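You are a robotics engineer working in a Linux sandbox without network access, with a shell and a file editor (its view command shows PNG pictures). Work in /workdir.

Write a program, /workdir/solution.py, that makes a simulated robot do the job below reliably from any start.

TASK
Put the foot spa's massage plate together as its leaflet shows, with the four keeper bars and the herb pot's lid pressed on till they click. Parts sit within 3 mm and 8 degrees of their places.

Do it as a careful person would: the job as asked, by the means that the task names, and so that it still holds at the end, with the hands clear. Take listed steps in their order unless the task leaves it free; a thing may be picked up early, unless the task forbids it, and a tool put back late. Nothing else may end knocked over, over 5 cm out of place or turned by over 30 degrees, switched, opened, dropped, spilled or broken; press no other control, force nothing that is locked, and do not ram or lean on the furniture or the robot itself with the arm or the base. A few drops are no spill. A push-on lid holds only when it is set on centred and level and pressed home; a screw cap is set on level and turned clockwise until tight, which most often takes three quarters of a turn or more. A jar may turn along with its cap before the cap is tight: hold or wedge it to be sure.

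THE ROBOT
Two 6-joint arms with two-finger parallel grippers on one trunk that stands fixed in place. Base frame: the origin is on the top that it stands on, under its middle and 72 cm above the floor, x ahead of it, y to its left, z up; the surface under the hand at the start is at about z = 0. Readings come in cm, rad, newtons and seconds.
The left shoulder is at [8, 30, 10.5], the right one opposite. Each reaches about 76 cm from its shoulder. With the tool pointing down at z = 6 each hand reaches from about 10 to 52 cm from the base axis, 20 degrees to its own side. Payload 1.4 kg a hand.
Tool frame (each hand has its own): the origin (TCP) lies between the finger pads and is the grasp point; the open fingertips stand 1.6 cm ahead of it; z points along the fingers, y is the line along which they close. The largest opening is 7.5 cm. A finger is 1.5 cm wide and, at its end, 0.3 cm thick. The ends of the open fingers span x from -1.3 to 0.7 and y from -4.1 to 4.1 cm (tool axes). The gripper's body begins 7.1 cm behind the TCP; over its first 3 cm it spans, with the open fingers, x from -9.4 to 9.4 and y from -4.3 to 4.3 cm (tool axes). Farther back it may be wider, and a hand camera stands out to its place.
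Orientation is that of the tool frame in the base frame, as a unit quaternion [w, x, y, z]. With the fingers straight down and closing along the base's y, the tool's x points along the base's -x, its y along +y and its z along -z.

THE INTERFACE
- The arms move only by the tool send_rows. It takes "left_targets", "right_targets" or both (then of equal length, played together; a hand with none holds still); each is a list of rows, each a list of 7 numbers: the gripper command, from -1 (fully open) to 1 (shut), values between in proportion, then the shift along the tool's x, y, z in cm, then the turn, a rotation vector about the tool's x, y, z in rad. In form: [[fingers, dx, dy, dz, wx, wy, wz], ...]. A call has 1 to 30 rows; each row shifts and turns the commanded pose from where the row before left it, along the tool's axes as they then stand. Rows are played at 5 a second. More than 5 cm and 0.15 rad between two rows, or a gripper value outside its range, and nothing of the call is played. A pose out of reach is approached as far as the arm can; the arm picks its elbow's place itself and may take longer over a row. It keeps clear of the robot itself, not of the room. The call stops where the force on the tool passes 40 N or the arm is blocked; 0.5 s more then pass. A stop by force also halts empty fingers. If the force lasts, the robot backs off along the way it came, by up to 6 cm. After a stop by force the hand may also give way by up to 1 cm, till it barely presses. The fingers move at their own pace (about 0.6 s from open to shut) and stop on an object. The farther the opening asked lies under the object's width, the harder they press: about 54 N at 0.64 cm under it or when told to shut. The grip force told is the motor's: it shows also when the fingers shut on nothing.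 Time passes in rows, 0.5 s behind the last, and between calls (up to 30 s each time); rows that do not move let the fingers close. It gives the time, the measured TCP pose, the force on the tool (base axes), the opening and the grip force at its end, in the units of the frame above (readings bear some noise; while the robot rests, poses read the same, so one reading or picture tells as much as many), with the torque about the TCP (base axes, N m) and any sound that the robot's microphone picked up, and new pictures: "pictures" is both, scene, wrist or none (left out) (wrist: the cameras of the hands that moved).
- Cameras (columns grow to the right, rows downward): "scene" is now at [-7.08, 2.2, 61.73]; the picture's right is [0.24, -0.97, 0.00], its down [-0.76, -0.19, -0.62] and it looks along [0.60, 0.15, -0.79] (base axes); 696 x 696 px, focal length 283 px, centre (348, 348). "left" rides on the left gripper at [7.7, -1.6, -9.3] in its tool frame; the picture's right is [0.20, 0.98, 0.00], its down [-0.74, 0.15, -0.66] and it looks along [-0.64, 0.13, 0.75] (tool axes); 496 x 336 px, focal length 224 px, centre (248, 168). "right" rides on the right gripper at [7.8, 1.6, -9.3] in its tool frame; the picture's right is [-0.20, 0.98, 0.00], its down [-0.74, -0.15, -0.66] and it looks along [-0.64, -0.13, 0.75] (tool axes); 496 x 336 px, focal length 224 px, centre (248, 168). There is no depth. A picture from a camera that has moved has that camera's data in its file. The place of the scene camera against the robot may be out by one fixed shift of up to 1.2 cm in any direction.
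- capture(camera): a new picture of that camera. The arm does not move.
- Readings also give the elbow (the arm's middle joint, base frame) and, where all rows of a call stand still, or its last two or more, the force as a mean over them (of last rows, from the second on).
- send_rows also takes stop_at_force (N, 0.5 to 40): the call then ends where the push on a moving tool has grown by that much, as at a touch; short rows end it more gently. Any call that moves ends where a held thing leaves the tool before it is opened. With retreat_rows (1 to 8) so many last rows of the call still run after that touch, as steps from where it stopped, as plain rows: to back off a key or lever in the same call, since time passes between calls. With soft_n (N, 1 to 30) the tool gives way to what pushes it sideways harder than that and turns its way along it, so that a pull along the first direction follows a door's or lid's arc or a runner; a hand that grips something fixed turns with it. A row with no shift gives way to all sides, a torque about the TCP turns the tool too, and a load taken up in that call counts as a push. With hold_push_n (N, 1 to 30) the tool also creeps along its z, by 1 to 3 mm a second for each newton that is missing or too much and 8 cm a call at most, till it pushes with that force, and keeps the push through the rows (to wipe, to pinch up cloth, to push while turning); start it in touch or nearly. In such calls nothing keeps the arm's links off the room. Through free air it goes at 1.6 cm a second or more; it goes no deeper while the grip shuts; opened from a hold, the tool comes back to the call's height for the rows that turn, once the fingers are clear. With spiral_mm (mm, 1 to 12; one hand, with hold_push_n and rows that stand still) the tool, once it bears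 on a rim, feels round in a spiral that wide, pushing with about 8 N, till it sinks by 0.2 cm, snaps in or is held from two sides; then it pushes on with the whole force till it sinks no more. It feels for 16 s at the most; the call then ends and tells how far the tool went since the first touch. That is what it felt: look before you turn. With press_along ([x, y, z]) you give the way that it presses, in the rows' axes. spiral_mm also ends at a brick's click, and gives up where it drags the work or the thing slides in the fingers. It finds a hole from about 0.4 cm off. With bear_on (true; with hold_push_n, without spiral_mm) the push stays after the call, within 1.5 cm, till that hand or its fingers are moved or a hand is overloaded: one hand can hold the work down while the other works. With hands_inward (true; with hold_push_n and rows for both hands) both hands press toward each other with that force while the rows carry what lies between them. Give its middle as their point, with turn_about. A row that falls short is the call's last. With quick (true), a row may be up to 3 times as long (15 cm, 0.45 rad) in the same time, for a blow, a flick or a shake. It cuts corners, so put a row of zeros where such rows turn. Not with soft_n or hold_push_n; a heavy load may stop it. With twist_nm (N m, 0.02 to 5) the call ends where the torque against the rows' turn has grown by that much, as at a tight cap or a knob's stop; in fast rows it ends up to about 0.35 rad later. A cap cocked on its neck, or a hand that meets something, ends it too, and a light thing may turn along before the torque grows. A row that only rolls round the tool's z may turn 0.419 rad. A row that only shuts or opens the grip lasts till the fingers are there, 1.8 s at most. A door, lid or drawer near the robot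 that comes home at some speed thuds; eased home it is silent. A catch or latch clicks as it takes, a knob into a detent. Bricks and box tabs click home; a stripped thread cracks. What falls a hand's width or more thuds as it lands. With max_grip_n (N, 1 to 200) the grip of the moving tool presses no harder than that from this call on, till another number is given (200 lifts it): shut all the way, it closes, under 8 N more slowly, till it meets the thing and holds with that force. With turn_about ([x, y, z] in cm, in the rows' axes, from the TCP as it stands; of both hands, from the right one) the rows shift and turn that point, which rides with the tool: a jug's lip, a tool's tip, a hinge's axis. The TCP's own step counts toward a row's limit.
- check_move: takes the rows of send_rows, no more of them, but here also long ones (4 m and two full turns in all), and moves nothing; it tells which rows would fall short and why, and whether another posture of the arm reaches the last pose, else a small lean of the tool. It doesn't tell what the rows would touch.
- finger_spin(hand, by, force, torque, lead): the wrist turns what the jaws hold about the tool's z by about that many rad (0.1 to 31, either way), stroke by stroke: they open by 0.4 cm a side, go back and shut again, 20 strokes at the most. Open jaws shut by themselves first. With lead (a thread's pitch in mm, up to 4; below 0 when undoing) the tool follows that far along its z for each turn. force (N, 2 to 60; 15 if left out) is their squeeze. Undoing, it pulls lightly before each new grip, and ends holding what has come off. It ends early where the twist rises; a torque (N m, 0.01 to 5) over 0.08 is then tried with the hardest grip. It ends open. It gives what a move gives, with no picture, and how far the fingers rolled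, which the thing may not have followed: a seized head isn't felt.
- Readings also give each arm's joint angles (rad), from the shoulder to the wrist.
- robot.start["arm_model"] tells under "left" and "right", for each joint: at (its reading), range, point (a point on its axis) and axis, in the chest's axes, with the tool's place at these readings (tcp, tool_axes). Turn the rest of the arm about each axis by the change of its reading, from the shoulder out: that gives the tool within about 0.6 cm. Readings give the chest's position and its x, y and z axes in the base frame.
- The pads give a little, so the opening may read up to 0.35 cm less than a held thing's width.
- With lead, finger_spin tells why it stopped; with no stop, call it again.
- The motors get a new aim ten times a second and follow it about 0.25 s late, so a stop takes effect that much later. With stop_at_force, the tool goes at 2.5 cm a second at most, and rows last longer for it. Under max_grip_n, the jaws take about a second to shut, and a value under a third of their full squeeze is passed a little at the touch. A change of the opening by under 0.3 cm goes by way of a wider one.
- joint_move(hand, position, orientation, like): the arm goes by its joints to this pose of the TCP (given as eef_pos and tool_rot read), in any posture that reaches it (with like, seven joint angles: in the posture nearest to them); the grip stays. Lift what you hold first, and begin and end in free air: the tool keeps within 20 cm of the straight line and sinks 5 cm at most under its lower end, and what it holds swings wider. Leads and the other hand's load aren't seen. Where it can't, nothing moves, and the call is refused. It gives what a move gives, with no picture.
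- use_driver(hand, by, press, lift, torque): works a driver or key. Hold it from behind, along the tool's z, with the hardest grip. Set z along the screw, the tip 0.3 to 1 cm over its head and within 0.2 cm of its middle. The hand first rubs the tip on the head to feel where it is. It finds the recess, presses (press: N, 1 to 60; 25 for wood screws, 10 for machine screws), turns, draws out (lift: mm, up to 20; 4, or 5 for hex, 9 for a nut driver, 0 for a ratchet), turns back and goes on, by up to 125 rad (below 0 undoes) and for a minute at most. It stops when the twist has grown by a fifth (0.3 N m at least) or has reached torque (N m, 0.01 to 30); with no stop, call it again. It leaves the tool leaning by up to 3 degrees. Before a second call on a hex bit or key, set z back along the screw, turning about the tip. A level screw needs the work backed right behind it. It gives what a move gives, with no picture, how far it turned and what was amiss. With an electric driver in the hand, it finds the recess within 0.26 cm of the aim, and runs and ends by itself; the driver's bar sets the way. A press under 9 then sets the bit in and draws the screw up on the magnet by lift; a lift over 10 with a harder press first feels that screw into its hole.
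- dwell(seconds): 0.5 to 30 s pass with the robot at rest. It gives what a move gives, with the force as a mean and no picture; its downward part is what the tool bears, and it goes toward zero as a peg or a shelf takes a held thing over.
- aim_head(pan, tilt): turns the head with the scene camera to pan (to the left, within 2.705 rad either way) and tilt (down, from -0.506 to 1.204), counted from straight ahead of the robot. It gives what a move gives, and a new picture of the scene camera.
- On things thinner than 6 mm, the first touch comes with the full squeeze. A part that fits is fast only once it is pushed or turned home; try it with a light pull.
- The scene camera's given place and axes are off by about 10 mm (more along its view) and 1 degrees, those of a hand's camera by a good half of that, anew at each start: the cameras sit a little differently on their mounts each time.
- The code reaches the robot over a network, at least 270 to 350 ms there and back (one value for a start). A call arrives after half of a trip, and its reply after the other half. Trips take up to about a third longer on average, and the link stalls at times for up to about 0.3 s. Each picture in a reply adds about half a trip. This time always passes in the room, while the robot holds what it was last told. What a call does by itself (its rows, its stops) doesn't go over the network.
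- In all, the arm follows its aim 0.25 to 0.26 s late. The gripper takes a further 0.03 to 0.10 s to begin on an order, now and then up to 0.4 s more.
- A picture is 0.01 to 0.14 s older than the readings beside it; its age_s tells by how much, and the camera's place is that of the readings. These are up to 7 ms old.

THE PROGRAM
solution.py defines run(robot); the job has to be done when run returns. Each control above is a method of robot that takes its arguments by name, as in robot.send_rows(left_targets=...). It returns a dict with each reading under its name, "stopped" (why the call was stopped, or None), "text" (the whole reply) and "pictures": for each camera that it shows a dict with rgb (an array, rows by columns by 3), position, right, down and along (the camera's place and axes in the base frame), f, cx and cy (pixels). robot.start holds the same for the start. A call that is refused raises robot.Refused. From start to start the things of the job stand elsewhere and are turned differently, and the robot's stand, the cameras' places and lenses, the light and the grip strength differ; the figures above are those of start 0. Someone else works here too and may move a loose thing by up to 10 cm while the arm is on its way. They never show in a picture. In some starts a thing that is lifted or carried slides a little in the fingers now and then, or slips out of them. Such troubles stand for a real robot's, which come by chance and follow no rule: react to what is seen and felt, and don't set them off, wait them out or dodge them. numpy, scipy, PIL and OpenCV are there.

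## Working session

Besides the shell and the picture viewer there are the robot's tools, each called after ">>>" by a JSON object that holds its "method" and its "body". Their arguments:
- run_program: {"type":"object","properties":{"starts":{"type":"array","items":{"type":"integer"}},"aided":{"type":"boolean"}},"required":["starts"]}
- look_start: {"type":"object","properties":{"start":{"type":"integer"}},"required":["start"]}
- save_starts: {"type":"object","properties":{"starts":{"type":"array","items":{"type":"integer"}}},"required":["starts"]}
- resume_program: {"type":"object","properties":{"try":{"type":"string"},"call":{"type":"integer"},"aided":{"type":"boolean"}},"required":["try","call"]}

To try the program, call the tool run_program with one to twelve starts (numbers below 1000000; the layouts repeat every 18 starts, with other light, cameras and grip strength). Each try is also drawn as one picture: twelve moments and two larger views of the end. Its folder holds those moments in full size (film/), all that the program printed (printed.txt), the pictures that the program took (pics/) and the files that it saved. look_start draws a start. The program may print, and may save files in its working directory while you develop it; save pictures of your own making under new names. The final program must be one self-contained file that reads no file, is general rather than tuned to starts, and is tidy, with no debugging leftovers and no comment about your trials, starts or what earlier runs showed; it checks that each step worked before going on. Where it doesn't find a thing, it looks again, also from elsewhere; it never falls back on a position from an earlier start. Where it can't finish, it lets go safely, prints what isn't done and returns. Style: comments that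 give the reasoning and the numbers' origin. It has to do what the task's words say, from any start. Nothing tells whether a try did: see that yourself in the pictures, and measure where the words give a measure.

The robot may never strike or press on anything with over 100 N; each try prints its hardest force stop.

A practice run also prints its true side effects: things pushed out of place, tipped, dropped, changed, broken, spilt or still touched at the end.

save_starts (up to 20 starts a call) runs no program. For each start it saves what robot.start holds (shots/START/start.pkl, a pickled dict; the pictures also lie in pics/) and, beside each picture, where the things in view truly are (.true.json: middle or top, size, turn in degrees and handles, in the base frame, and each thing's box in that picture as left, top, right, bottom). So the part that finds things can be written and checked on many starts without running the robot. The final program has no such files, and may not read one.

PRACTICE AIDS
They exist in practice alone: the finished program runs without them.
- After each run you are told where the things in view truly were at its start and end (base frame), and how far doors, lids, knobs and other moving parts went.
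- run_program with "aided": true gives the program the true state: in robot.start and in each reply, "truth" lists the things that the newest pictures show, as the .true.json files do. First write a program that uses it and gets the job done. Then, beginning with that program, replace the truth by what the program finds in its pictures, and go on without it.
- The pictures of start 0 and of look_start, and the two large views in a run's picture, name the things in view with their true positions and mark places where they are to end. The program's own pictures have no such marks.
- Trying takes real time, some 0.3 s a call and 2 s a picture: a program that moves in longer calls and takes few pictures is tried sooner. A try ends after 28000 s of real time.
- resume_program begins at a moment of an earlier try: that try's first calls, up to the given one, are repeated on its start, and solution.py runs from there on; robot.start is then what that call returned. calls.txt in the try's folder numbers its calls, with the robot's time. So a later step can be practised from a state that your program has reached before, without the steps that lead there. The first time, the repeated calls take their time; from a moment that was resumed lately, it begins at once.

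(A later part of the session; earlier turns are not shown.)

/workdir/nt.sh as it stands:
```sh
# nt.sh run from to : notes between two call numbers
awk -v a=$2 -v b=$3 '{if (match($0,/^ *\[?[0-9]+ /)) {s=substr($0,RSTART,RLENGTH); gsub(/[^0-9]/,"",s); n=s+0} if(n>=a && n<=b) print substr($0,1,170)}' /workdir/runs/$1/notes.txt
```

View /workdir/v/a.png

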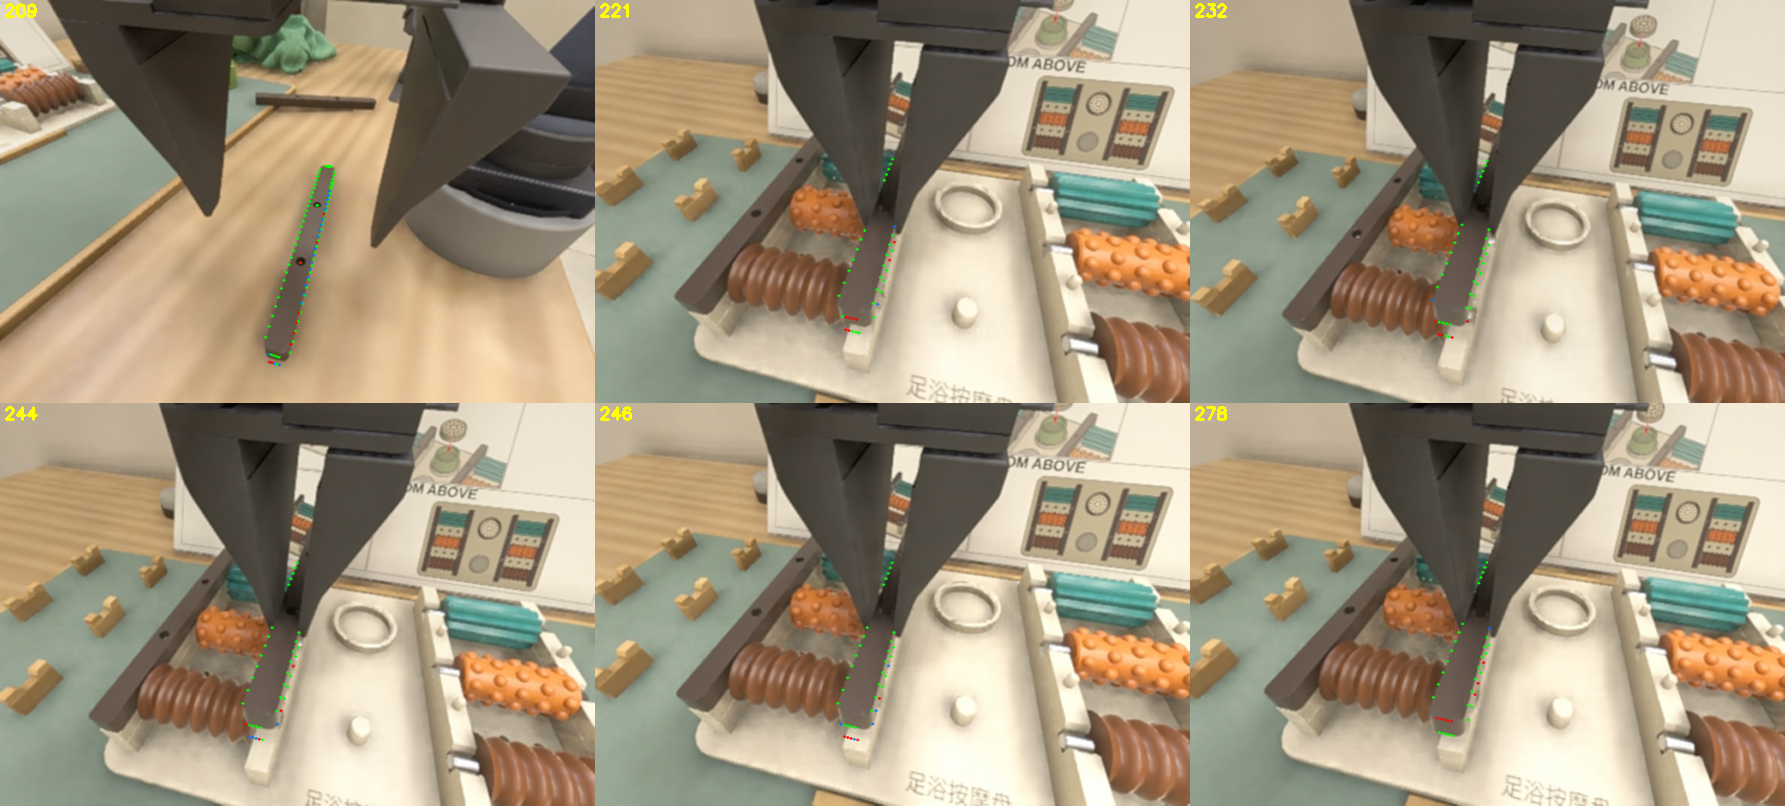

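```bash
cd /workdir; bash nt.sh 012_start16 245 292 | cut -c1-140; echo; bash nt.sh 012_start14 262 400 | grep -v -e settled -e ' fix '| cut -c1-140
```

```text
   248 fix r 0.81/527 (-0.3 0.1 -0.5 | 0.2 -0.0 -0.1)
   248 check 0.92/103 (-2.1 0.3 1.2 | 1.2 -1.1 -0.6) True
248 t594 SEARCH
   251 fix l 0.00/0 NO
  251 spot | missing keeper bar
   253 fix l 0.83/266 (1.2 -0.7 2.0 | 0.1 -0.1 0.1)
  253 spot bar[31.4 -45.8 1.4] | missing
   257 fix r 0.86/166 (0.3 0.1 -0.7 | 0.1 -0.0 -0.1)
   257 sight keeper bar 0.66/103 (5.6 -20.1 42.0 | -16.7 5.8 -0.7)[32.0 -47.8 5.7] NOT UPRIGHT
   260 fix r 0.83/95 (0.2 0.3 -0.2 | -0.0 -0.0 -0.0)
   260 sight keeper bar 0.61/103 (23.1 -9.8 -27.6 | 19.8 -11.2 3.8)[34.3 -48.8 2.9] NOT UPRIGHT
   263 fix r 0.85/146 (-0.1 0.6 -0.2 | 0.1 -0.0 0.1)
   263 sight keeper bar 0.67/103 (4.7 -6.6 -8.9 | 22.9 2.5 -0.2)[34.8 -49.4 2.0] NOT UPRIGHT
264 t638 TAKE keeper bar right [34.8 -49.4 2.0] tilt 28 pitch -15 side -24 roll -49
   settled in 2 (-0.3 -0.1 -0.2 | -0.0 0.4 0.1)
268 t650 >> trouble: the fingers missed the keeper bar
268 t650 RECOVER
  272 spot pot[17.8 -22.1 1.4] lid[31.4 -25.7 1.7] pumice[23.5 -15.2 2.6] | missing keeper bar
   275 fix r 0.86/323 (0.2 -1.1 -1.7 | 0.2 -0.2 -0.1)
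   275 sight keeper bar 0.72/57 (-20.2 -1.2 -5.7 | -2.7 7.4 1.6)[32.7 -49.5 1.4]
276 t672 TAKE keeper bar right [32.7 -49.5 1.4] tilt 29 pitch -4 side -27 roll -38
   settled in 1 (-1.4 -0.1 -0.4 | 0.2 -0.3 0.5)
279 t681 >> trouble: the fingers missed the keeper bar
279 t681 RECOVER
  283 spot pot[17.8 -22.1 1.4] lid[31.4 -25.7 1.7] pumice[23.7 -15.2 2.6] | missing keeper bar
   286 fix r 0.89/354 (0.7 -0.7 -1.0 | -0.1 -0.2 -0.1)
   286 sight keeper bar 0.75/96 (-14.4 2.4 -5.1 | -2.5 -2.1 -0.9)[31.3 -49.3 0.9]
287 t702 TAKE keeper bar right [31.3 -49.3 0.9] tilt 24 pitch -9 side -21 roll -45
   settled in 2 (-0.9 -1.1 0.4 | -0.2 0.3 0.3)
291 t714 >> trouble: the fingers missed the keeper bar
291 t714 RECOVER

   262 sight keeper bar 0.93/103 (-2.7 2.3 3.0 | 2.0 -10.8 0.1)[17.9 21.4 0.9] NOT UPRIGHT
   265 sight keeper bar 0.80/64 (1.7 -3.7 -3.7 | -2.0 11.3 -0.1)[18.1 21.0 0.5] NOT UPRIGHT
266 t632 TAKE keeper bar left [18.1 21.0 0.5] tilt 1 pitch 1 side -0 roll 28
   width 1.11
271 t644 SET_DOWN
   283 sight keeper bar 0.41/103 NO
283 t677 >> trouble: the keeper bar is not where it was seen
283 t677 RECOVER
  287 spot pot[24.6 -6.9 2.3] lid[7.7 -9.1 0.8] bar[27.6 20.3 1.5] pumice[15.2 -13.7 1.7] | missing
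   290 sight keeper bar 0.95/78 (-6.2 -1.4 1.5 | 5.1 0.2 -0.7)[27.0 20.2 1.6] NOT UPRIGHT
291 t699 TAKE keeper bar left [27.0 20.2 1.6] tilt 5 pitch -0 side -6 roll -32
   width 1.05
296 t713 SET_DOWN
   310 sight keeper bar 0.90/103 (-3.2 -7.9 -4.0 | 4.6 -2.9 0.5)[25.1 -12.1 1.1] NOT UPRIGHT
   313 sight keeper bar 0.93/103 (5.1 1.4 -1.0 | -4.9 2.2 0.1)[25.6 -11.9 0.9] NOT UPRIGHT
314 t755 TAKE keeper bar left [25.6 -11.9 0.9] tilt 8 pitch 5 side -8 roll -69
   width 1.05
319 t769 SET_DOWN
   330 sight keeper bar 0.92/103 (-0.0 -2.5 -0.3 | 7.6 -5.0 -0.4)[25.6 0.5 1.4] NOT UPRIGHT
331 t792 TAKE keeper bar left [25.6 0.5 1.4] tilt 9 pitch -3 side -8 roll -62
   width 1.05
336 t806 SET_DOWN
   348 sight keeper bar 0.89/103 (0.9 -9.5 -2.3 | 6.1 -5.9 -2.2)[25.7 3.8 1.2] NOT UPRIGHT
   351 sight keeper bar 0.87/56 (-4.1 1.7 -2.2 | -6.4 6.1 0.4)[25.3 3.9 1.0] NOT UPRIGHT
   354 sight keeper bar 0.95/103 (-7.1 -1.5 5.6 | 7.7 -1.4 -0.2)[24.6 3.8 1.6] NOT UPRIGHT
355 t843 TAKE keeper bar left [24.6 3.8 1.6] tilt 7 pitch -4 side -5 roll -57
   width 1.06
360 t856 SET_DOWN
   371 sight keeper bar 0.99/103 (6.7 8.2 -1.0 | -0.4 -0.2 -0.8)[26.3 5.5 1.4]
372 t879 TAKE keeper bar left [26.3 5.5 1.4] tilt 7 pitch 6 side -6 roll -49
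   width 1.1
   379 hand 1.00/41 (0.4 -0.1 0.1 | 0.1 0.7 0.0)
   383 hand 0.96/41 (0.0 -0.0 -0.1 | 0.6 -0.0 -0.3)
  387 lower [44.7 5.0 4.5] tilt 8 pitch 7 side -6 roll -32 (0.1 0.4 12.9 | 0.1 -0.1 -0.2)
   lowered in 5 (-0.7 -0.1 -4.8 | -0.1 -0.5 -0.2) [1.7, 0.9, 20.7] FAILED
392 t924 >> the keeper bar did not go in; lifting it for another try
   395 hand 1.00/41 (0.0 -0.0 -0.0 | 0.0 0.6 -0.1)
   398 hand 0.97/41 (-0.0 -0.0 -0.0 | -0.2 -0.0 0.1)
  399 lower [44.7 5.0 4.4] tilt 8 pitch 8 side -6 roll -32 (-0.2 -0.5 12.6 | 0.1 0.0 -0.2)
   lowered in 5 (-0.8 0.5 -4.2 | -0.5 -0.5 0.0) [1.0, -0.6, 20.7] FAILED
```

```bash
cd /workdir && ls && wc -l src/* && cat src/head.txt src/a_geo.py src/b_fit.py
```

```text
__pycache__
build.py
cal0.pkl
cl.py
cm.pkl
dev.py
dv.py
fing.pkl
kin.py
lg.py
mk.sh
mock.py
nt.sh
old
pics
runs
scenes.pkl
shots
sol.py
solution.py
src
src_010
start0
t_hand.py
t_hand2.py
t_plan.py
t_plan2.py
t_spot.py
t_spot2.py
t_spot3.py
tr.py
v
vf.py
views.pkl
vw.py
      0 src/__pycache__
     70 src/a_geo.py
    302 src/b_fit.py
    177 src/c_shapes.py
     77 src/d_chain.py
     55 src/e_body.py
    153 src/f_room.py
    193 src/g_arm.py
     47 src/h_plan.py
      8 src/head.txt
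    106 src/i_survey.py
    244 src/j_bench.py
    424 src/k_job.py
   1856 totalwc: src/__pycache__: Is a directory
```

```bash
cd /workdir && cat src/c_shapes.py src/d_chain.py src/e_body.py
```

```text
from b_fit import *
# --------------------------------------------------------------------------------------
# The things' shapes, measured in close-up pictures.  The plate's frame has its origin on the
# mat under its middle, x toward its far edge and z up.
# --------------------------------------------------------------------------------------

MAT = 0.9                            # the work board's thickness
SLAB, WALL, SLOT, PEG = 0.6, 3.0, 2.02, 3.8   # heights of floor, walls, slot floors and peg tips
WALLS, LANES, SLOTS, PEGS = (-11.5, -4.5, 4.5, 11.5), (-8, 8), (-5, 0, 5), (-2.5, 2.5)
POST, RING, POST_TOP, RING_TOP = (-4, 0), (4, 0), 1.77, 1.28


def plate_shape():
    s = Shape()
    for y in WALLS:
        s.box((-7.5, 7.5), (y - 0.5, y + 0.5), (0, SLOT))
        for a, b in ((-7.5, -5.62), (-4.38, -0.62), (0.62, 4.38), (5.62, 7.5)):
            # The slots are 0.84 wide and open out by 0.2 a side at the top.
            s.solid([(x, y + side, z) for side in (-0.5, 0.5) for z, more in ((WALL, 0), (WALL - 0.2, 0.2), (SLAB, 0.2))
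                     for x in (max(a - more, -7.5), min(b + more, 7.5))])
            for k in (-1, 1):
                s.line((a, y + k / 2, WALL), (b, y + k / 2, WALL), -k * EY)
        for k in (-1, 1):
            s.line((-7.5, y + k / 2, SLAB), (7.5, y + k / 2, SLAB), k * EY, 30)
            s.line((7.5 * k, y - 0.5, WALL), (7.5 * k, y + 0.5, WALL), -k * EX)
            s.line((7.5 * k, y - 0.5, SLAB), (7.5 * k, y + 0.5, SLAB), k * EX)
            for x in (-7.5, 7.5):
                s.line((x, y + k / 2, SLAB + 0.1), (x, y + k / 2, WALL - 0.1), count=5)
            for x in SLOTS:
                s.line((x - 0.32, y + k / 2, SLOT), (x + 0.32, y + k / 2, SLOT))
                for side in (-0.42, 0.42):
                    s.line((x + side, y + k / 2, SLOT + 0.1), (x + side, y + k / 2, WALL - 0.3))
        for x in PEGS:
            s.cone((x, y), (WALL + 0.1, 0.25), (WALL + 0.45, 0.25), count=2)
    for k in (-1, 1):
        s.line((8.5 * k, -11.5, SLAB), (8.5 * k, 11.5, SLAB), -k * EX, 50)
        s.line((-7, 13 * k, SLAB), (7, 13 * k, SLAB), -k * EY, 30)
        for j in (-1, 1):            # cleats hide the middle of the lower rim
            s.line((8.5 * k, 6.5 * j, 0.15), (8.5 * k, 11.5 * j, 0.15), -k * EX)
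            s.line((3.5 * j, 13 * k, 0.15), (7 * j, 13 * k, 0.15), -k * EY)
    corners = [(7, 11.5), (-7, 11.5), (-7, -11.5), (7, -11.5)]
    for i, corner in enumerate(corners):
        for z in (0.15, SLAB):
            s.circle((*corner, z), 1.5, 1, 6, (i * np.pi / 2, (i + 1) * np.pi / 2))
    s.solid([(x + 1.5 * np.cos(a), y + 1.5 * np.sin(a), z) for x, y in corners
             for a in np.arange(12) * np.pi / 6 for z in (0, SLAB)])
    for radius, side in ((2.3, 1), (1.945, -1)):
        s.circle((*RING, RING_TOP), radius, side, 32)
        s.circle((*RING, SLAB), radius, -side, 32)
    for a in np.arange(8) * np.pi / 4:
        s.solid([(RING[0] + r * np.cos(a + b), r * np.sin(a + b), z)
                 for r in (2.1, 2.3) for b in (0, np.pi / 4) for z in (0, RING_TOP)])
    s.cone(POST, (SLAB + 0.1, 0.585), (POST_TOP - 0.25, 0.585), count=3)
    s.circle((*POST, SLAB), 0.585, -1, 12)
    s.circle((*POST, POST_TOP), 0.485, 1, 12)
    s.drum(POST, (0, 0.585), (POST_TOP - 0.2, 0.585), (POST_TOP, 0.485))
    s.spots = np.array([(x, y + d, SLAB, 0.25) for x in PEGS for y in LANES for d in (-1.8, 0, 1.8)])
    return s


def board_shape():
    """The mat on the work board and the plate's outline: what can be made out from afar."""
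    s = Shape(filter_=(2.5, -1.9, 0))            # darkens the green mat, not wood and white
    for x, k in ((-23.1, -1), (9.55, 1)):
        s.line((x, -27, 0), (x, 27, 0), k * EX, 70)
        s.line((-22, 28.37 * k, 0), (8.5, 28.37 * k, 0), k * EY, 45)
        s.line((-7, 13 * k, 0.3), (7, 13 * k, 0.3), -k * EY, 20)
    s.line((-8.5, -11.5, 0.2), (-8.5, 11.5, 0.2), EX, 30)
    s.box((-7.5, 7.5), (-12, 12), (1, WALL))
    return s


BOARD = board_shape()


# A finger's outline in the tool's frame as (x, distance from its gripping face, z).
FINGER_BACK = [(0.47, 0.32, 1.64), (0.49, 0.8, -1.11), (0.47, 2.39, -4.84)]
FINGER_FLARE = [(0.48, -0.02, 1.46), (-0.64, 0.05, 1.64), (-1.93, 0.06, 0.24), (-5.41, 0.31, -3.57)]


@functools.lru_cache(maxsize=8)
def hand_shape(opening):
    s = Shape()
    for side in (-1, 1):
        def placed(points):
            return (np.array(points, float) + EY * opening / 2) * [1, side, 1]
        for chain in (placed(FINGER_BACK), placed(FINGER_FLARE)):
            for a, b in zip(chain, chain[1:]):
                s.line(a, b)
        waist = [(0.49, 0, -1.11), FINGER_BACK[1], (-3.2, 0.1, -1.11), (-3.2, 0.4, -1.11)]
        s.solid(placed(waist + FINGER_FLARE[:3] + [FINGER_BACK[0], (-0.64, 0.3, 1.64), (0.48, 0, 1.64)]))
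        s.solid(placed(waist + [FINGER_BACK[2], FINGER_FLARE[3]]
                       + [(x, y, -7) for x in (0.5, -8) for y in (0.3, 2.45)]))
    s.box((-9, 0.5), (-4.5, 4.5), (-14, -5.9))
    return s


PLATE = plate_shape()


# Each loose part has its origin in its middle.  Round parts have their axis along z; a bar is
# long along x.
def roller_shape(side, near, far, rough, filter_):
    """A roller seen through a filter that turns its colour black and leaves its steel pins bright."""
    s = Shape(rough, filter_)
    s.cone((0, 0), (-2.4, side), (2.4, side), -1, 16)
    for k in (-1, 1):
        s.caps.append((2.85 * k, near, far, -1))
        s.cone((0, 0), *sorted([(2.9 * k, 0.29), (3.7 * k, 0.29)]), 1, 6)
        s.circle((0, 0, 2.85 * k), 0.29, 1, 20)
    s.drum((0, 0), (-2.85, near), (2.85, near))
    s.drum((0, 0), (-3.9, 0.29), (3.9, 0.29))
    return s


def bar_shape():
    s = Shape()
    for z, k in itertools.product((-0.58, 0.47), (-1, 1)):
        s.line((-7.1, 0.6 * k, z), (7.1, 0.6 * k, z), count=28)
        s.line((7.49 * k, -0.3, z), (7.49 * k, 0.3, z), count=5)
    s.solid([(a * x, b * y, z) for a, b in itertools.product((-1, 1), (-1, 1))
             for x, y in ((7.49, 0.3), (7.2, 0.6)) for z in (-0.58, 0.47)])
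    s.spots = np.array([(x, 0, 0.5, 0.28) for x in PEGS])
    return s


def pot_shape():
    s = Shape()
    s.circle((0, 0, 1.33), 1.884)
    s.circle((0, 0, 1.25), 1.48)
    s.circle((0, 0, 0.4), 1.41, count=24)        # the herbs' level
    s.circle((0, 0, -1.37), 1.87)
    s.cone((0, 0), (-1.1, 1.86), (1.2, 1.86), count=8)
    s.drum((0, 0), (-1.42, 1.87), (0.4, 1.87))
    for a in np.arange(12) * np.pi / 6:
        s.solid([(r * np.cos(a + b), r * np.sin(a + b), z)
                 for r in (1.6, 1.88) for b in (0, np.pi / 6) for z in (0, 1.31)])
    return s


def pumice_shape():
    """The dark foot is smooth and round; the stone on it is uneven, so little of it is used."""
    s = Shape()
    s.circle((0, 0, -1.7), 2.09, count=60)
    s.circle((0, 0, -0.29), 1.99, count=60)
    s.cone((0, 0), (-1.6, 2.09), (-0.4, 2.09), count=6)
    s.cone((0, 0), (0, 1.99), (1, 1.99), count=4)
    s.caps.append((1.45, 1.8, 1.8, 0))
    s.drum((0, 0), (-1.7, 2.09), (-0.4, 2.09))
    s.drum((0, 0), (-0.29, 1.9), (1.1, 1.9), (1.62, 1.55))
    return s


def lid_shape():
    s = Shape()
    levels = (-0.29, 1.99), (0.56, 1.99), (0.77, 1.81)
    for z, radius in levels:
        s.circle((0, 0, z), radius)
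    s.cone((0, 0), (-0.1, 1.99), (0.55, 1.99), count=3)
    s.drum((0, 0), *levels)
    s.spots = np.array([(r * np.cos(a), r * np.sin(a), 0.78, 0.14)
                        for r, count in ((0.6, 6), (1.3, 12)) for a in np.arange(count) * 2 * np.pi / count])
    return s


def cradle_shape():
    """The cheeks that carry the loose rollers beside the plate."""
    s = Shape()
    for x, y, k in itertools.product((-6, 0, 6), (-22.5, 22.5), (-1, 1)):
        ys = (y + 3.15 * k, y + 3.75 * k)
        s.box((x - 1.3, x + 1.3), ys, (0, 1.4))
        s.box((x - 1.3, x - 0.62), ys, (0, 1.9))
        s.box((x + 0.62, x + 1.3), ys, (0, 1.9))
    return s


CRADLES = cradle_shape()
from a_geo import *
# --------------------------------------------------------------------------------------
# Kinematics.  An arm is a turret, three parallel pitch joints and a two-joint wrist whose
# axes meet, so both directions have a closed form.  Everything here takes whole arrays.
# --------------------------------------------------------------------------------------

JOINTS = [0, 1, 3, 4, 5, 6]          # the third of the seven readings is no joint on these arms
DOWN = np.diag([-1.0, 1.0, -1.0])    # the tool's axes with the fingers straight down


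def turns(axis, angles):
    """Poses that turn about axis 0, 1 or 2 by these angles."""
    T = np.zeros(np.shape(angles) + (4, 4)) + np.eye(4)
    i, j = (axis + 1) % 3, (axis + 2) % 3
    T[..., i, i] = T[..., j, j] = np.cos(angles)
    T[..., j, i], T[..., i, j] = np.sin(angles), -np.sin(angles)
    return T


def wrapped(angle):
    return (angle + np.pi) % (2 * np.pi) - np.pi


class Chain:
    """The arm as its motors read it, measured from the model in the first reply."""

    def __init__(self, start, side):
        model = start["arm_model"][side]
        chest = pose(start["chest position"], Rotation.from_matrix(np.array(start["chest axes"]).T).as_matrix())
        at, self.limits = np.array(model["at"])[JOINTS], np.array(model["range"])[JOINTS]
        points, axes = np.array(model["point"])[JOINTS], unit(np.array(model["axis"])[JOINTS])
        if axes[0, 2] < 0:               # a mirrored arm counts its turret the other way
            at[0] *= -1
            self.limits[0] = -self.limits[0, ::-1]
        self.base = chest @ pose(points[0])
        tool = pose(model["tcp"], Rotation.from_matrix(np.array(model["tool_axes"]).T).as_matrix())
        wrist = points[5] + axes[5] * ((points[4] - points[5]) @ axes[5])
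        self.to_tool = pose(-apply(inv(tool), wrist) * [1, 0, 1])
        # In the arm's own plane a point is the complex number height + i * reach.
        flat = (np.vstack([points[1:4], wrist]) - points[0]) @ rot(EZ * at[0])
        flat = flat[:, 2] + 1j * flat[:, 0]
        self.shoulder = flat[0]
        self.links = np.diff(flat) * np.exp(-1j * np.cumsum(at[1:4]))
        self.limits[2, 0] = np.angle(self.links[0] / self.links[1]) + 0.15     # never quite stretched

    def joints(self, q):
        """The places of shoulder, elbow, forearm's end and wrist."""
        links = self.links * np.exp(1j * np.cumsum(q[..., 1:4], axis=-1))
        flat = self.shoulder + np.cumsum(np.concatenate([0 * links[..., :1], links], axis=-1), axis=-1)
        return apply(self.base, np.stack([flat.imag * np.cos(q[..., :1]), flat.imag * np.sin(q[..., :1]), flat.real], -1))

    def forward(self, q):
        T = (self.base @ turns(2, q[..., 0]) @ turns(1, q[..., 1:4].sum(axis=-1))
             @ turns(0, q[..., 4] - np.pi / 2) @ turns(2, q[..., 5]))
        T[..., :3, 3] = self.joints(q)[..., 3, :]
        return T @ self.to_tool

    def inverse(self, T):
        """Joint angles, elbow up; where the arm is too short, it stretches toward the pose."""
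        W = inv(self.base) @ T @ inv(self.to_tool)
        turret = np.arctan2(W[..., 1, 3], W[..., 0, 3])
        W = turns(2, -turret) @ W
        pitch = np.arctan2(W[..., 0, 2], W[..., 2, 2]) % (2 * np.pi)
        target = W[..., 2, 3] + 1j * W[..., 0, 3] - self.shoulder - self.links[2] * np.exp(1j * pitch)
        a, b = np.abs(self.links[:2])
        cosine = (np.abs(target) ** 2 - a * a - b * b) / (2 * a * b)
        bend = np.arccos(np.clip(cosine, -1, 1))
        upper = np.angle(target) - np.arctan2(b * np.sin(bend), a + b * np.cos(bend))
        shoulder = wrapped(upper - np.angle(self.links[0]))
        elbow = upper + bend - np.angle(self.links[1]) - shoulder
        return np.stack([turret, shoulder, elbow, pitch - shoulder - elbow,
                         np.pi / 2 - np.arcsin(np.clip(W[..., 1, 2], -1, 1)),
                         np.arctan2(W[..., 1, 0], W[..., 1, 1])], axis=-1)

    def slack(self, q):
        """How far, in rad, the nearest joint is from its stop; below 0 the pose is out of reach."""
        return np.minimum(q - self.limits[:, 0], self.limits[:, 1] - q).min(axis=-1)
from c_shapes import *
from d_chain import *


class Body(Chain):
    """The arm as it truly stands: the chain with its errors, learnt from sightings of the plate."""

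    # Spreads of: the base's pose, the joints' zeros, their give per rad, and the tool's pose.
    # Together they make up the centimetre and the 2 to 6 degrees by which the readings are off.
    SPREAD = np.r_[1.5, 1.5, 0.7, DEG * np.r_[0.7, 0.7, 1, 0.8, 0.7, 0.7, 2.5, 1.5, 3], [0.6 * DEG] * 6,
                   [0.25] * 3, [0.3 * DEG] * 3]
    MIDDLE = np.array([0, 0.5, 1.4, 1.1, np.pi / 2, 0])     # a usual working posture
    SCATTER = inv(spread(0.08, 0.2))                        # what the model leaves unexplained

    def __init__(self, start, side):
        super().__init__(start, side)
        self.errors = np.zeros(len(self.SPREAD))
        self.covariance = np.eye(len(self.SPREAD))          # of the errors, in units of their spreads
        self.sightings = []              # (joint angles, the tool's true pose, its weights)

    def true_pose(self, q, errors=None):
        e = self.errors if errors is None else errors
        T = self.forward(q + e[6:12] + e[12:18] * (q - self.MIDDLE))
        return nudged(self.base, e[:6]) @ inv(self.base) @ T @ nudged(np.eye(4), e[18:])

    def angles_for(self, T):
        """The readings at which the tool truly has the pose T."""
        e = self.errors
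        q = self.inverse(self.base @ inv(nudged(self.base, e[:6])) @ T @ inv(nudged(np.eye(4), e[18:])))
        return (q - e[6:12] + e[12:18] * self.MIDDLE) / (1 + e[12:18])

    def rates(self, q):
        """How the tool's pose changes with each error."""
        T = self.true_pose(q)
        return np.stack([twist_between(T, self.true_pose(q, self.errors + 1e-3 * step)) / 1e-3
                         for step in np.diag(self.SPREAD)], axis=-1)

    def doubt(self, q):
        """The covariance of the tool's true pose."""
        rate = self.rates(q)
        return rate @ self.covariance @ rate.T + self.SCATTER

    def learn(self, q, T, covariance):
        """Takes in a sighting; gives the twist that is left between the model and it."""
        information = inv(covariance + self.SCATTER)
        self.sightings = self.sightings[-50:] + [(q, T, np.linalg.cholesky(information).T)]
        angles, poses, weights = map(np.array, zip(*self.sightings))
        for _ in range(2):
            miss = (weights @ twist_between(self.true_pose(angles), poses)[..., None])[..., 0]
            trust = 1 / np.sqrt(1 + (miss ** 2).mean(axis=1, keepdims=True) / 9)
            rate = np.vstack(trust[..., None] * weights @ self.rates(angles))
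            self.covariance = inv(rate.T @ rate + np.eye(len(self.SPREAD)))
            pull = rate.T @ (trust * miss).ravel() - self.errors / self.SPREAD
            self.errors = self.errors + self.SPREAD * (self.covariance @ pull)
        return self.SCATTER @ information @ twist_between(self.true_pose(q), T)
```

```bash
cd /workdir && cat src/f_room.py src/g_arm.py
```

```text
from e_body import *
# --------------------------------------------------------------------------------------
# Room: what the hand must keep clear of.  A block is (pose, (a, b, r, h)): an upright prism of
# half height h on a rectangle of half sides a and b that is rounded out by r.
# --------------------------------------------------------------------------------------

TIPS = (0, 0, 1.64)                  # the point between the fingertips, in the tool's frame
BOARD_X, BOARD_Y = (-23.8, 10.2), (-29, 29)       # the work board, in the plate's frame


def box_block(xs, ys, zs):
    middle, half = np.mean([xs, ys, zs], axis=1), np.ptp([xs, ys, zs], axis=1) / 2
    return pose(middle), (half[0], half[1], 0, half[2])


def drum_block(middle, radius, top):
    return pose((*middle, top / 2)), (0, 0, radius, top / 2)


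def moved(T, blocks):
    return [(T @ B, size) for B, size in blocks]


GROUND = [box_block((-99, 99), (-99, 99), (-9, -MAT)), box_block(BOARD_X, BOARD_Y, (-9, 0)),
          box_block((-8.5, 8.5), (-13, 13), (-9, SLAB))]
FIXTURES = (
    [box_block((-7.5, 7.5), (y - 0.5, y + 0.5), (0, WALL)) for y in WALLS]
    + [drum_block((x, y), 0.25, PEG) for x in PEGS for y in WALLS]
    + [drum_block(RING, 2.3, RING_TOP), drum_block(POST, 0.6, POST_TOP)]
    + [box_block((-7.3, 7.3), (y - 0.3, y + 0.3), (0, 1.9)) for y in (-25.95, -19.05, 19.05, 25.95)])
# The leaflet stands 1.5 cm behind the board and leans back by 20 degrees.
LEAFLET = moved(pose((11.7, 0, -MAT), rot(EY * 20 * DEG)), [box_block((0, 9), (-21, 21), (0, 30))])
# What a hand passes over on its way: a loose part may lie anywhere, and laundry beside the board.
CLUTTER = ([box_block((-99, 99), (-99, 99), (-9, 4.2))]
           + [box_block((-26, 30), (31 * k, 70 * k), (-9, 9.6)) for k in (-1, 1)])
# The feet of the camera's column and of the arms, and what stands on them, in the base frame.
FEET = [drum_block((0, 0), 6, 3)] + [box_block((2, 10), (y - 10, y + 10), (0, 0.9)) for y in (-30, 30)]
ROBOT = FEET + [drum_block((0, 0), 4.5, 60)] + [drum_block((6, y), 5.5, 13) for y in (-30, 30)]
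# The robot's own guard against meeting itself is coarser than that.  These blocks, balls on the
# hand and a tube round the upper arm match what check_move refuses to within about 1 cm.
GUARDED = ([drum_block((-2, 0), 1, 60), drum_block((0, 0), 3.6, 5.2)]
           + [b for y in (-30, 30) for b in (drum_block((6, y), 3.5, 14), box_block((4.2, 7.8), (y - 9, y + 9), (0, 5)))])
GUARD = np.array([(x, y * k, z, r) for k in (-1, 1) for x, y, z, r in
                  ((0, 2.5, 0.3, 2.7), (-3, 1.2, -7, 7.5), (8.3, 1.6, -12.8, 2.9), (-7.3, 4.6, -17.6, 3.2))])
UPPER_ARM = 2.9


def clearance(poses, balls, blocks):
    """For each pose, how near balls (x, y, z, radius) that ride with it come to the blocks."""
    points = (balls[:, :3] @ poses[:, :3, :3].transpose(0, 2, 1) + poses[:, None, :3, 3]).astype(np.float32)
    low, high = points.min(axis=(0, 1)) - 3, points.max(axis=(0, 1)) + 3
    least = np.full(len(poses), 3.0)     # beyond 3 cm, all is equally clear
    for T, (a, b, r, h) in blocks:
        extent = np.abs(T[:3, :3]) @ [a + r, b + r, h]
        if (T[:3, 3] + extent > low).all() and (T[:3, 3] - extent < high).all():
            x, y, z = np.moveaxis(np.abs((points - np.float32(T[:3, 3])) @ np.float32(T[:3, :3])), -1, 0)
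            least = np.minimum(least, (beyond(beyond(x - a, y - b) - r, z - h) - balls[:, 3]).min(axis=1))
    return least


def beyond(u, v):
    """The signed distance from the quadrant u < 0, v < 0."""
    return np.hypot(np.maximum(u, 0), np.maximum(v, 0)) + np.minimum(np.maximum(u, v), 0)


def off_board(x, y):
    """How far outside the board a place in the plate's frame lies; negative on the board."""
    return beyond(np.abs(x - np.mean(BOARD_X)) - np.ptp(BOARD_X) / 2, np.abs(y) - BOARD_Y[1])


def hand_balls(opening):
    """The hand as balls; those far from the fingertips are larger, as their places are less sure."""
    balls = []
    for z in (1.64, 1.2, 0.7, 0.2, -0.4, -1.1, -2, -3, -4, -5, -6):
        flare = np.interp(-z, (-1.64, -0.24, 3.6, 6), (-0.64, -1.93, -5.4, -8))
        thick = np.interp(-z, (-1.64, 1.1, 4.8), (0.32, 0.8, 2.4))
        for t, side in itertools.product(np.linspace(0, 1, 4), (-1, 1)):
            y = opening / 2 + thick * (1 - 0.4 * t)
            balls.append((0.55 + t * (flare - 0.55), side * y, z, 0.06 * (1.64 - z)))
        balls += [(x, side * opening / 2, z, 0) for x in (0.55, flare) for side in (-1, 1) if z > 1]
    balls += [(x, y, z, 1.7) for x in (-8, -4.3, -0.5) for y in (-3.5, 0, 3.5) for z in (-7.2, -10, -13)]
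    balls += [(7.8, y, -10.2, 2.5) for y in (-1.6, 1.6)] + [(4, 0, -11, 2.3), (-4.4, 0, -17, 5)]
    return np.array(balls)


# --------------------------------------------------------------------------------------
# The kinds of part, the ways to grip them, and the leaflet's steps.
# --------------------------------------------------------------------------------------


class Kind:
    """A kind of part.

    size: its block.  width: what the fingers read on it.  entry: how far above its seat it can
    first meet the plate.  spins: the turns that leave it the same.  grips: lists of tool poses in
    its frame, the deepest and so the safest first.
    """

    def __init__(self, name, shape, size, width, entry, spins, grips, rest=np.eye(3), clicks=False):
        self.name, self.shape, self.size, self.width, self.entry = name, shape, size, width, entry
        self.spins, self.grips, self.rest, self.clicks = np.array(spins), np.concatenate(grips), rest, clicks
        self.shallowness = np.repeat(np.arange(len(grips)), len(grips[0]))
        a, b, r, h = size
        self.round, self.lies = r > 0, rest[2, 2] < 0.5
        self.height = r if self.lies else h      # of its middle over the ground
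        rim = ([(r * np.cos(t), r * np.sin(t)) for t in np.arange(16) * np.pi / 8] if self.round
               else [(x, y) for x in np.linspace(-a, a, 31) for y in (-b, b)])
        self.balls = np.array([(x, y, z, 0) for x, y in rim for z in (-h, h)])

    def like(self, T, other):
        """The pose T, turned within the kind's symmetry to lie nearest to the other pose."""
        if not self.round:
            return max(T @ self.spins, key=lambda S: S[:3, 0] @ other[:3, 0])
        axis = T[:3, 2] * (np.sign(T[:3, 2] @ other[:3, 2]) if self.lies else 1)
        return pose(T[:3, 3], turn_between(other[:3, 2], axis) @ other[:3, :3])


def grips_at(points, pinch=TIPS, R=DOWN):
    """Tool poses that put its point `pinch` on each point, pitched about the closing line."""
    return [pose(p, R @ rot(EY * pitch * DEG)) @ pose(-np.array(pinch))
            for p in points for pitch in np.arange(-42, 43, 7)]


def spins_about_z(count):
    return list(turns(2, np.arange(count) * 2 * np.pi / count))


def roller(colour, *outline):
    spins = [flip @ spin for flip in turns(0, np.array([0, np.pi])) for spin in spins_about_z(60)]
    return Kind(colour + " roller", roller_shape(*outline), (0, 0, 1.5, 2.85), 2.95, 2.2, spins,
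                [grips_at([(0, 0, 0)], (-0.4, 0, z), rot(EY * np.pi / 2)) for z in (0.65, 1.05)], rot(EX * np.pi / 2))


BROWN = roller("brown", 1.44, 1.5, 1.5, 0.04, (-1.4, 0, 2.5))
ORANGE = roller("orange", 1.42, 1.19, 1.2, 0.1, (-1.1, 0, 2.5))
TEAL = roller("teal", 1.48, 1.31, 1.33, 0.12, (2.5, -1.4, 0))
BAR = Kind("keeper bar", bar_shape(), (7.5, 0.6, 0, 0.55), 1.13, 0.8, spins_about_z(2),
           [grips_at([(x, 0, z) for x in (-6, -2.5, 0, 2.5, 6)]) for z in (-0.3, -0.1, 0.1)], clicks=True)
POT = Kind("herb pot", pot_shape(), (0, 0, 1.9, 1.4), 3.7, 0.7, spins_about_z(24),
           [grips_at([(0, 0, z)]) for z in (-0.3, 0)])
PUMICE = Kind("pumice disc", pumice_shape(), (0, 0, 2.1, 1.7), 4.0, 1.2, spins_about_z(24),
              [grips_at([(0, 0, z)]) for z in (-1.2, -0.9)])
LID = Kind("herb pot lid", lid_shape(), (0, 0, 2.0, 0.8), 3.86, 0.55, spins_about_z(24),
           [grips_at([(0, 0, z)]) for z in (-0.5, -0.25)], clicks=True)

# The leaflet's steps 2 to 7, in order: each kind, and where its parts' middles go in the plate's frame.
STEPS = {BROWN: [(SLOTS[0], y, SLOT + 0.3) for y in LANES],
         ORANGE: [(SLOTS[1], y, SLOT + 0.3) for y in LANES],
         TEAL: [(SLOTS[2], y, SLOT + 0.3) for y in LANES],
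         BAR: [(0, y, WALL + 0.55) for y in WALLS],
         POT: [(*RING, SLAB + 1.4)],
         PUMICE: [(*POST, SLAB + 1.7)],
         LID: [(*RING, SLAB + 2.8 + 0.3)]}
from f_room import *
# --------------------------------------------------------------------------------------
# An arm's moves.  "Aims" are commanded poses; all other poses are true ones.
# --------------------------------------------------------------------------------------

OPEN = 7.5                           # the fingers' largest opening
GRIP_N = 30                          # enough to press a part home by friction, which takes under 15 N


class Trouble(Exception):
    """A step did not work out; the caller may try again."""


def way_out(T):
    """The most upward direction along which the fingers slide past what lies between them."""
    y = T[..., :3, 1]
    return unit(EZ - y[..., 2:] * y)


class Arm:
    def __init__(self, robot, side):
        self.robot, self.side = robot, side
        self.body = Body(robot.start, side)
        self.snaps = self.pops = 0       # how often a part was heard to click on, and to come off
        self.read(robot.start)
        self.aim, self.opening = self.reading, OPEN
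        self.trail = np.zeros(6)         # by how much the aim leads the reading in a slow descent
        self.residual = np.zeros(6)      # by how much the last sighting corrects the body model here
        self.load, self.hold = None, None    # the part in the fingers, and its pose in the tool's frame
        self.failures = []               # tool poses at which something went wrong
        self.mount = self.find_mount(robot.start["pictures"][side])
        self.white = None                # the plate's colour in this camera
        self.park = self.leaning((16, 54 * np.sign(self.body.base[1, 3]), 14), 5 * DEG, 0)

    def read(self, reply):
        w, x, y, z = reply[self.side + "_tool_rot"]
        self.reading = pose(reply[self.side + "_eef_pos"], Rotation.from_quat([x, y, z, w]).as_matrix())
        self.q = self.body.inverse(self.reading)
        self.width = reply[self.side + "_gripper_width"]
        heard = str(reply.get("heard"))
        self.snaps += heard.count("snap")
        self.pops += heard.count("pop")

    def find_mount(self, picture):
        """The camera's true pose on the hand, from where it sees the open fingers."""
        view = View(picture)
        view.T = inv(self.reading) @ view.told
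        guesses = [pose(view.T[:3, 2] * depth) for depth in np.arange(-1.6, 1.7, 0.4)]
        return inv(locate(view, hand_shape(OPEN), np.eye(4), spread(0.9, 0.6), guesses, 50, 9).T) @ view.T

    @property
    def tool(self):
        return nudged(self.body.true_pose(self.q), self.residual)

    def leaning(self, place, pitch, roll):
        """The tool pointing down, pitched outward from the arm's foot and rolled about its axis."""
        x, y = np.array(place[:2]) - self.body.base[:2, 3]
        return pose(place, rot(EZ * np.arctan2(y, x)) @ rot(-EY * pitch) @ rot(EZ * roll) @ DOWN)

    def rows(self, aims):
        steps = inv([self.aim] + aims[:-1]) @ aims
        fingers = np.full(len(steps), 1 - 2 * self.opening / OPEN)
        return {self.side + "_targets": np.c_[fingers, steps[:, :3, 3], rotvec(steps[:, :3, :3])].tolist()}

    def play(self, aims, **options):
        """Sends the aims, and gives the last reply."""
        for first in range(0, len(aims), 30):
            some = aims[first:first + 30]
            reply = self.robot.send_rows(**self.rows(some), **options)
            self.read(reply)
            self.aim = some[-1]
            short = "out of reach" in reply["text"]
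            if short or reply["stopped"]:
                self.aim, self.trail = self.reading, np.zeros(6)     # the robot does the same
            if self.load and self.width < self.load.kind.width - 0.5:
                raise Trouble(f"the {self.load.kind.name} slipped out of the fingers")
            if reply["stopped"]:
                raise Trouble(reply["stopped"])
            if short and norm(twist_between(self.reading, some[-1]) / np.repeat([2, 0.2], 3)) > 1:
                raise Trouble(f"the {self.side} hand fell short")
        return reply

    def look(self):
        """A picture from the hand at rest."""
        picture = self.play([self.aim], pictures="wrist")["pictures"][self.side]
        return View(picture, self.tool @ self.mount, [(hand_shape(round(self.width, 1)), inv(self.mount), 0.15)])

    def set_fingers(self, opening):
        self.opening = min(opening, OPEN)
        self.play([self.aim] * 4, max_grip_n=GRIP_N)

    def aim_for(self, T):
        return nudged(self.body.forward(self.body.angles_for(nudged(T, -self.residual))), self.trail)

    def line(self, *legs):
        """Aims along straight lines; each leg is a pose and the cm that a row takes toward it."""
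        aims = [self.aim]
        for T, pace in legs:
            start = aims[-1]
            twist = twist_between(start, self.aim_for(T))
            count = int(max(norm(twist[:3]) / pace, norm(twist[3:]) / (0.1 * min(pace, 1))) + 0.999) or 1
            aims += [nudged(start, twist * (k + 1) / count) for k in range(count)]
        return aims[1:]

    def glide(self, *legs):
        aims = self.line(*legs)
        self.play(aims + aims[-1:])

    def is_at(self, T, within):
        """Height counts little: the joints stick and slip by up to 3 mm that way, which does no harm."""
        miss = twist_between(self.tool, T)
        return norm(miss[:2]) < within and abs(miss[2]) < 0.3 and norm(miss[3:]) < 20 * DEG * within

    def settle(self, T, within):
        """Brings the tool to T despite the joints' friction.

        The arm trails its aim by about the same amount whenever it has come slowly straight down.
        So it comes down to T, and hops up and comes down again with that amount added.
        """
        most = np.repeat([0.9, 0.06], 3)         # more than this is a touch, not friction
        for _ in range(4):
            top = shifted(T, 0.6 * EZ)
            self.glide((top, 0.7), (top, 1), (T, 0.21))
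            self.trail = np.clip(twist_between(self.reading, self.aim), -most, most)
            if self.is_at(T, within):
                break

    def balls(self):
        balls = hand_balls(max(self.width, self.opening))
        if self.load:
            own = self.load.kind.balls
            balls = np.vstack([balls, np.c_[apply(self.hold, own[:, :3]), own[:, 3]]])
        return balls

    def guard_gap(self, q):
        """For each row of joint angles, how far the robot's guard is from stopping the hand."""
        poses, joints = self.body.forward(q), self.body.joints(q)
        points = GUARD[:, :3] @ poses[:, :3, :3].transpose(0, 2, 1) + (poses[:, :3, 3] - joints[:, 0])[:, None]
        link = (joints[:, 1] - joints[:, 0])[:, None]
        along = np.clip((points * link).sum(axis=2) / (link * link).sum(axis=2), 0, 1)[..., None]
        own = (norm(points - along * link, axis=2) - GUARD[:, 3]).min(axis=1) - UPPER_ARM
        return np.minimum(own, clearance(poses, GUARD, GUARDED))

    def sweep(self, stops):
        """Joint angles along straight lines in joint space, in steps that one row may take."""
        path = [stops[0]]
        for a, b in zip(stops, stops[1:]):
            poses = self.body.forward(np.linspace(a, b, 9))
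            steps = twist_between(poses[:-1], poses[1:])
            count = int(8 * max(norm(steps[:, :3], axis=1).max() / 3, norm(steps[:, 3:], axis=1).max() / 0.135)) + 1
            path += list(np.linspace(a, b, count + 1)[1:])
            if norm(b - a) > 0.02:
                path.append(b)           # the arm follows late, and would cut the corner

    def route(self, T, blocks, clutter):
        """Aims to T: up, across and down, as low as keeps 1.5 cm from everything.

        Near the robot itself, the hand first draws away toward the middle of its workspace.
        """
        body, balls = self.body, self.balls()
        first, last = body.inverse(self.aim), body.angles_for(T)
        ends = np.array([body.true_pose(first), T])
        wanted = min(1.5, clearance(ends, balls, blocks).min() - 0.1)
        guard_wanted = min(1, self.guard_gap(np.array([first, last])).min() - 0.1)
        near = norm(twist_between(*ends) / np.repeat([6, 0.7], 3)) < 1
        routes = []
        for detour, height in itertools.product((False, True), (0, 8, 10, 12, 14, 17)):
            raised = shifted(ends, np.outer(np.maximum(height - ends[:, 2, 3], 0), EZ))
            high = list(np.clip(body.angles_for(raised), body.limits[:, 0] + 0.04, body.limits[:, 1] - 0.04))
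            if detour:
                middle = self.leaning((30, 0.6 * body.base[1, 3], max(height, 14)), 10 * DEG, 0)
                high.insert(1, np.r_[body.inverse(middle)[:5], (first[5] + last[5]) / 2])
            path = self.sweep([first, *high, last])
            gap = min(clearance(body.true_pose(path), balls, blocks).min() - wanted,
                      self.guard_gap(path).min() - guard_wanted,
                      0 if near else clearance(body.true_pose(self.sweep(high)), balls, clutter).min())
            routes.append((gap, path[1:]))
            if gap >= 0:
                break
        return list(body.forward(max(routes, key=lambda route: route[0])[1]))

    def travel(self, T, blocks, clutter):
        aims = self.route(T, blocks, clutter)
        self.trail, self.residual = self.trail * np.r_[EZ, 0, 0, 0], np.zeros(6)
        self.play(aims)

    def is_allowed(self, standoff, T, blocks, clutter):
        """Asks the robot whether the hand may come to T, with 5 mm to spare all round."""
        aims = self.route(standoff, blocks, clutter)
        aims = aims[::-1][::len(aims) // 24 + 1][::-1]
        aims += [self.aim_for(shifted(T, 0.5 * way)) for way in (0 * EX, EX, EY, -EX, -EY)]
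        return "fall short" not in self.robot.check_move(**self.rows(aims))["text"]
```

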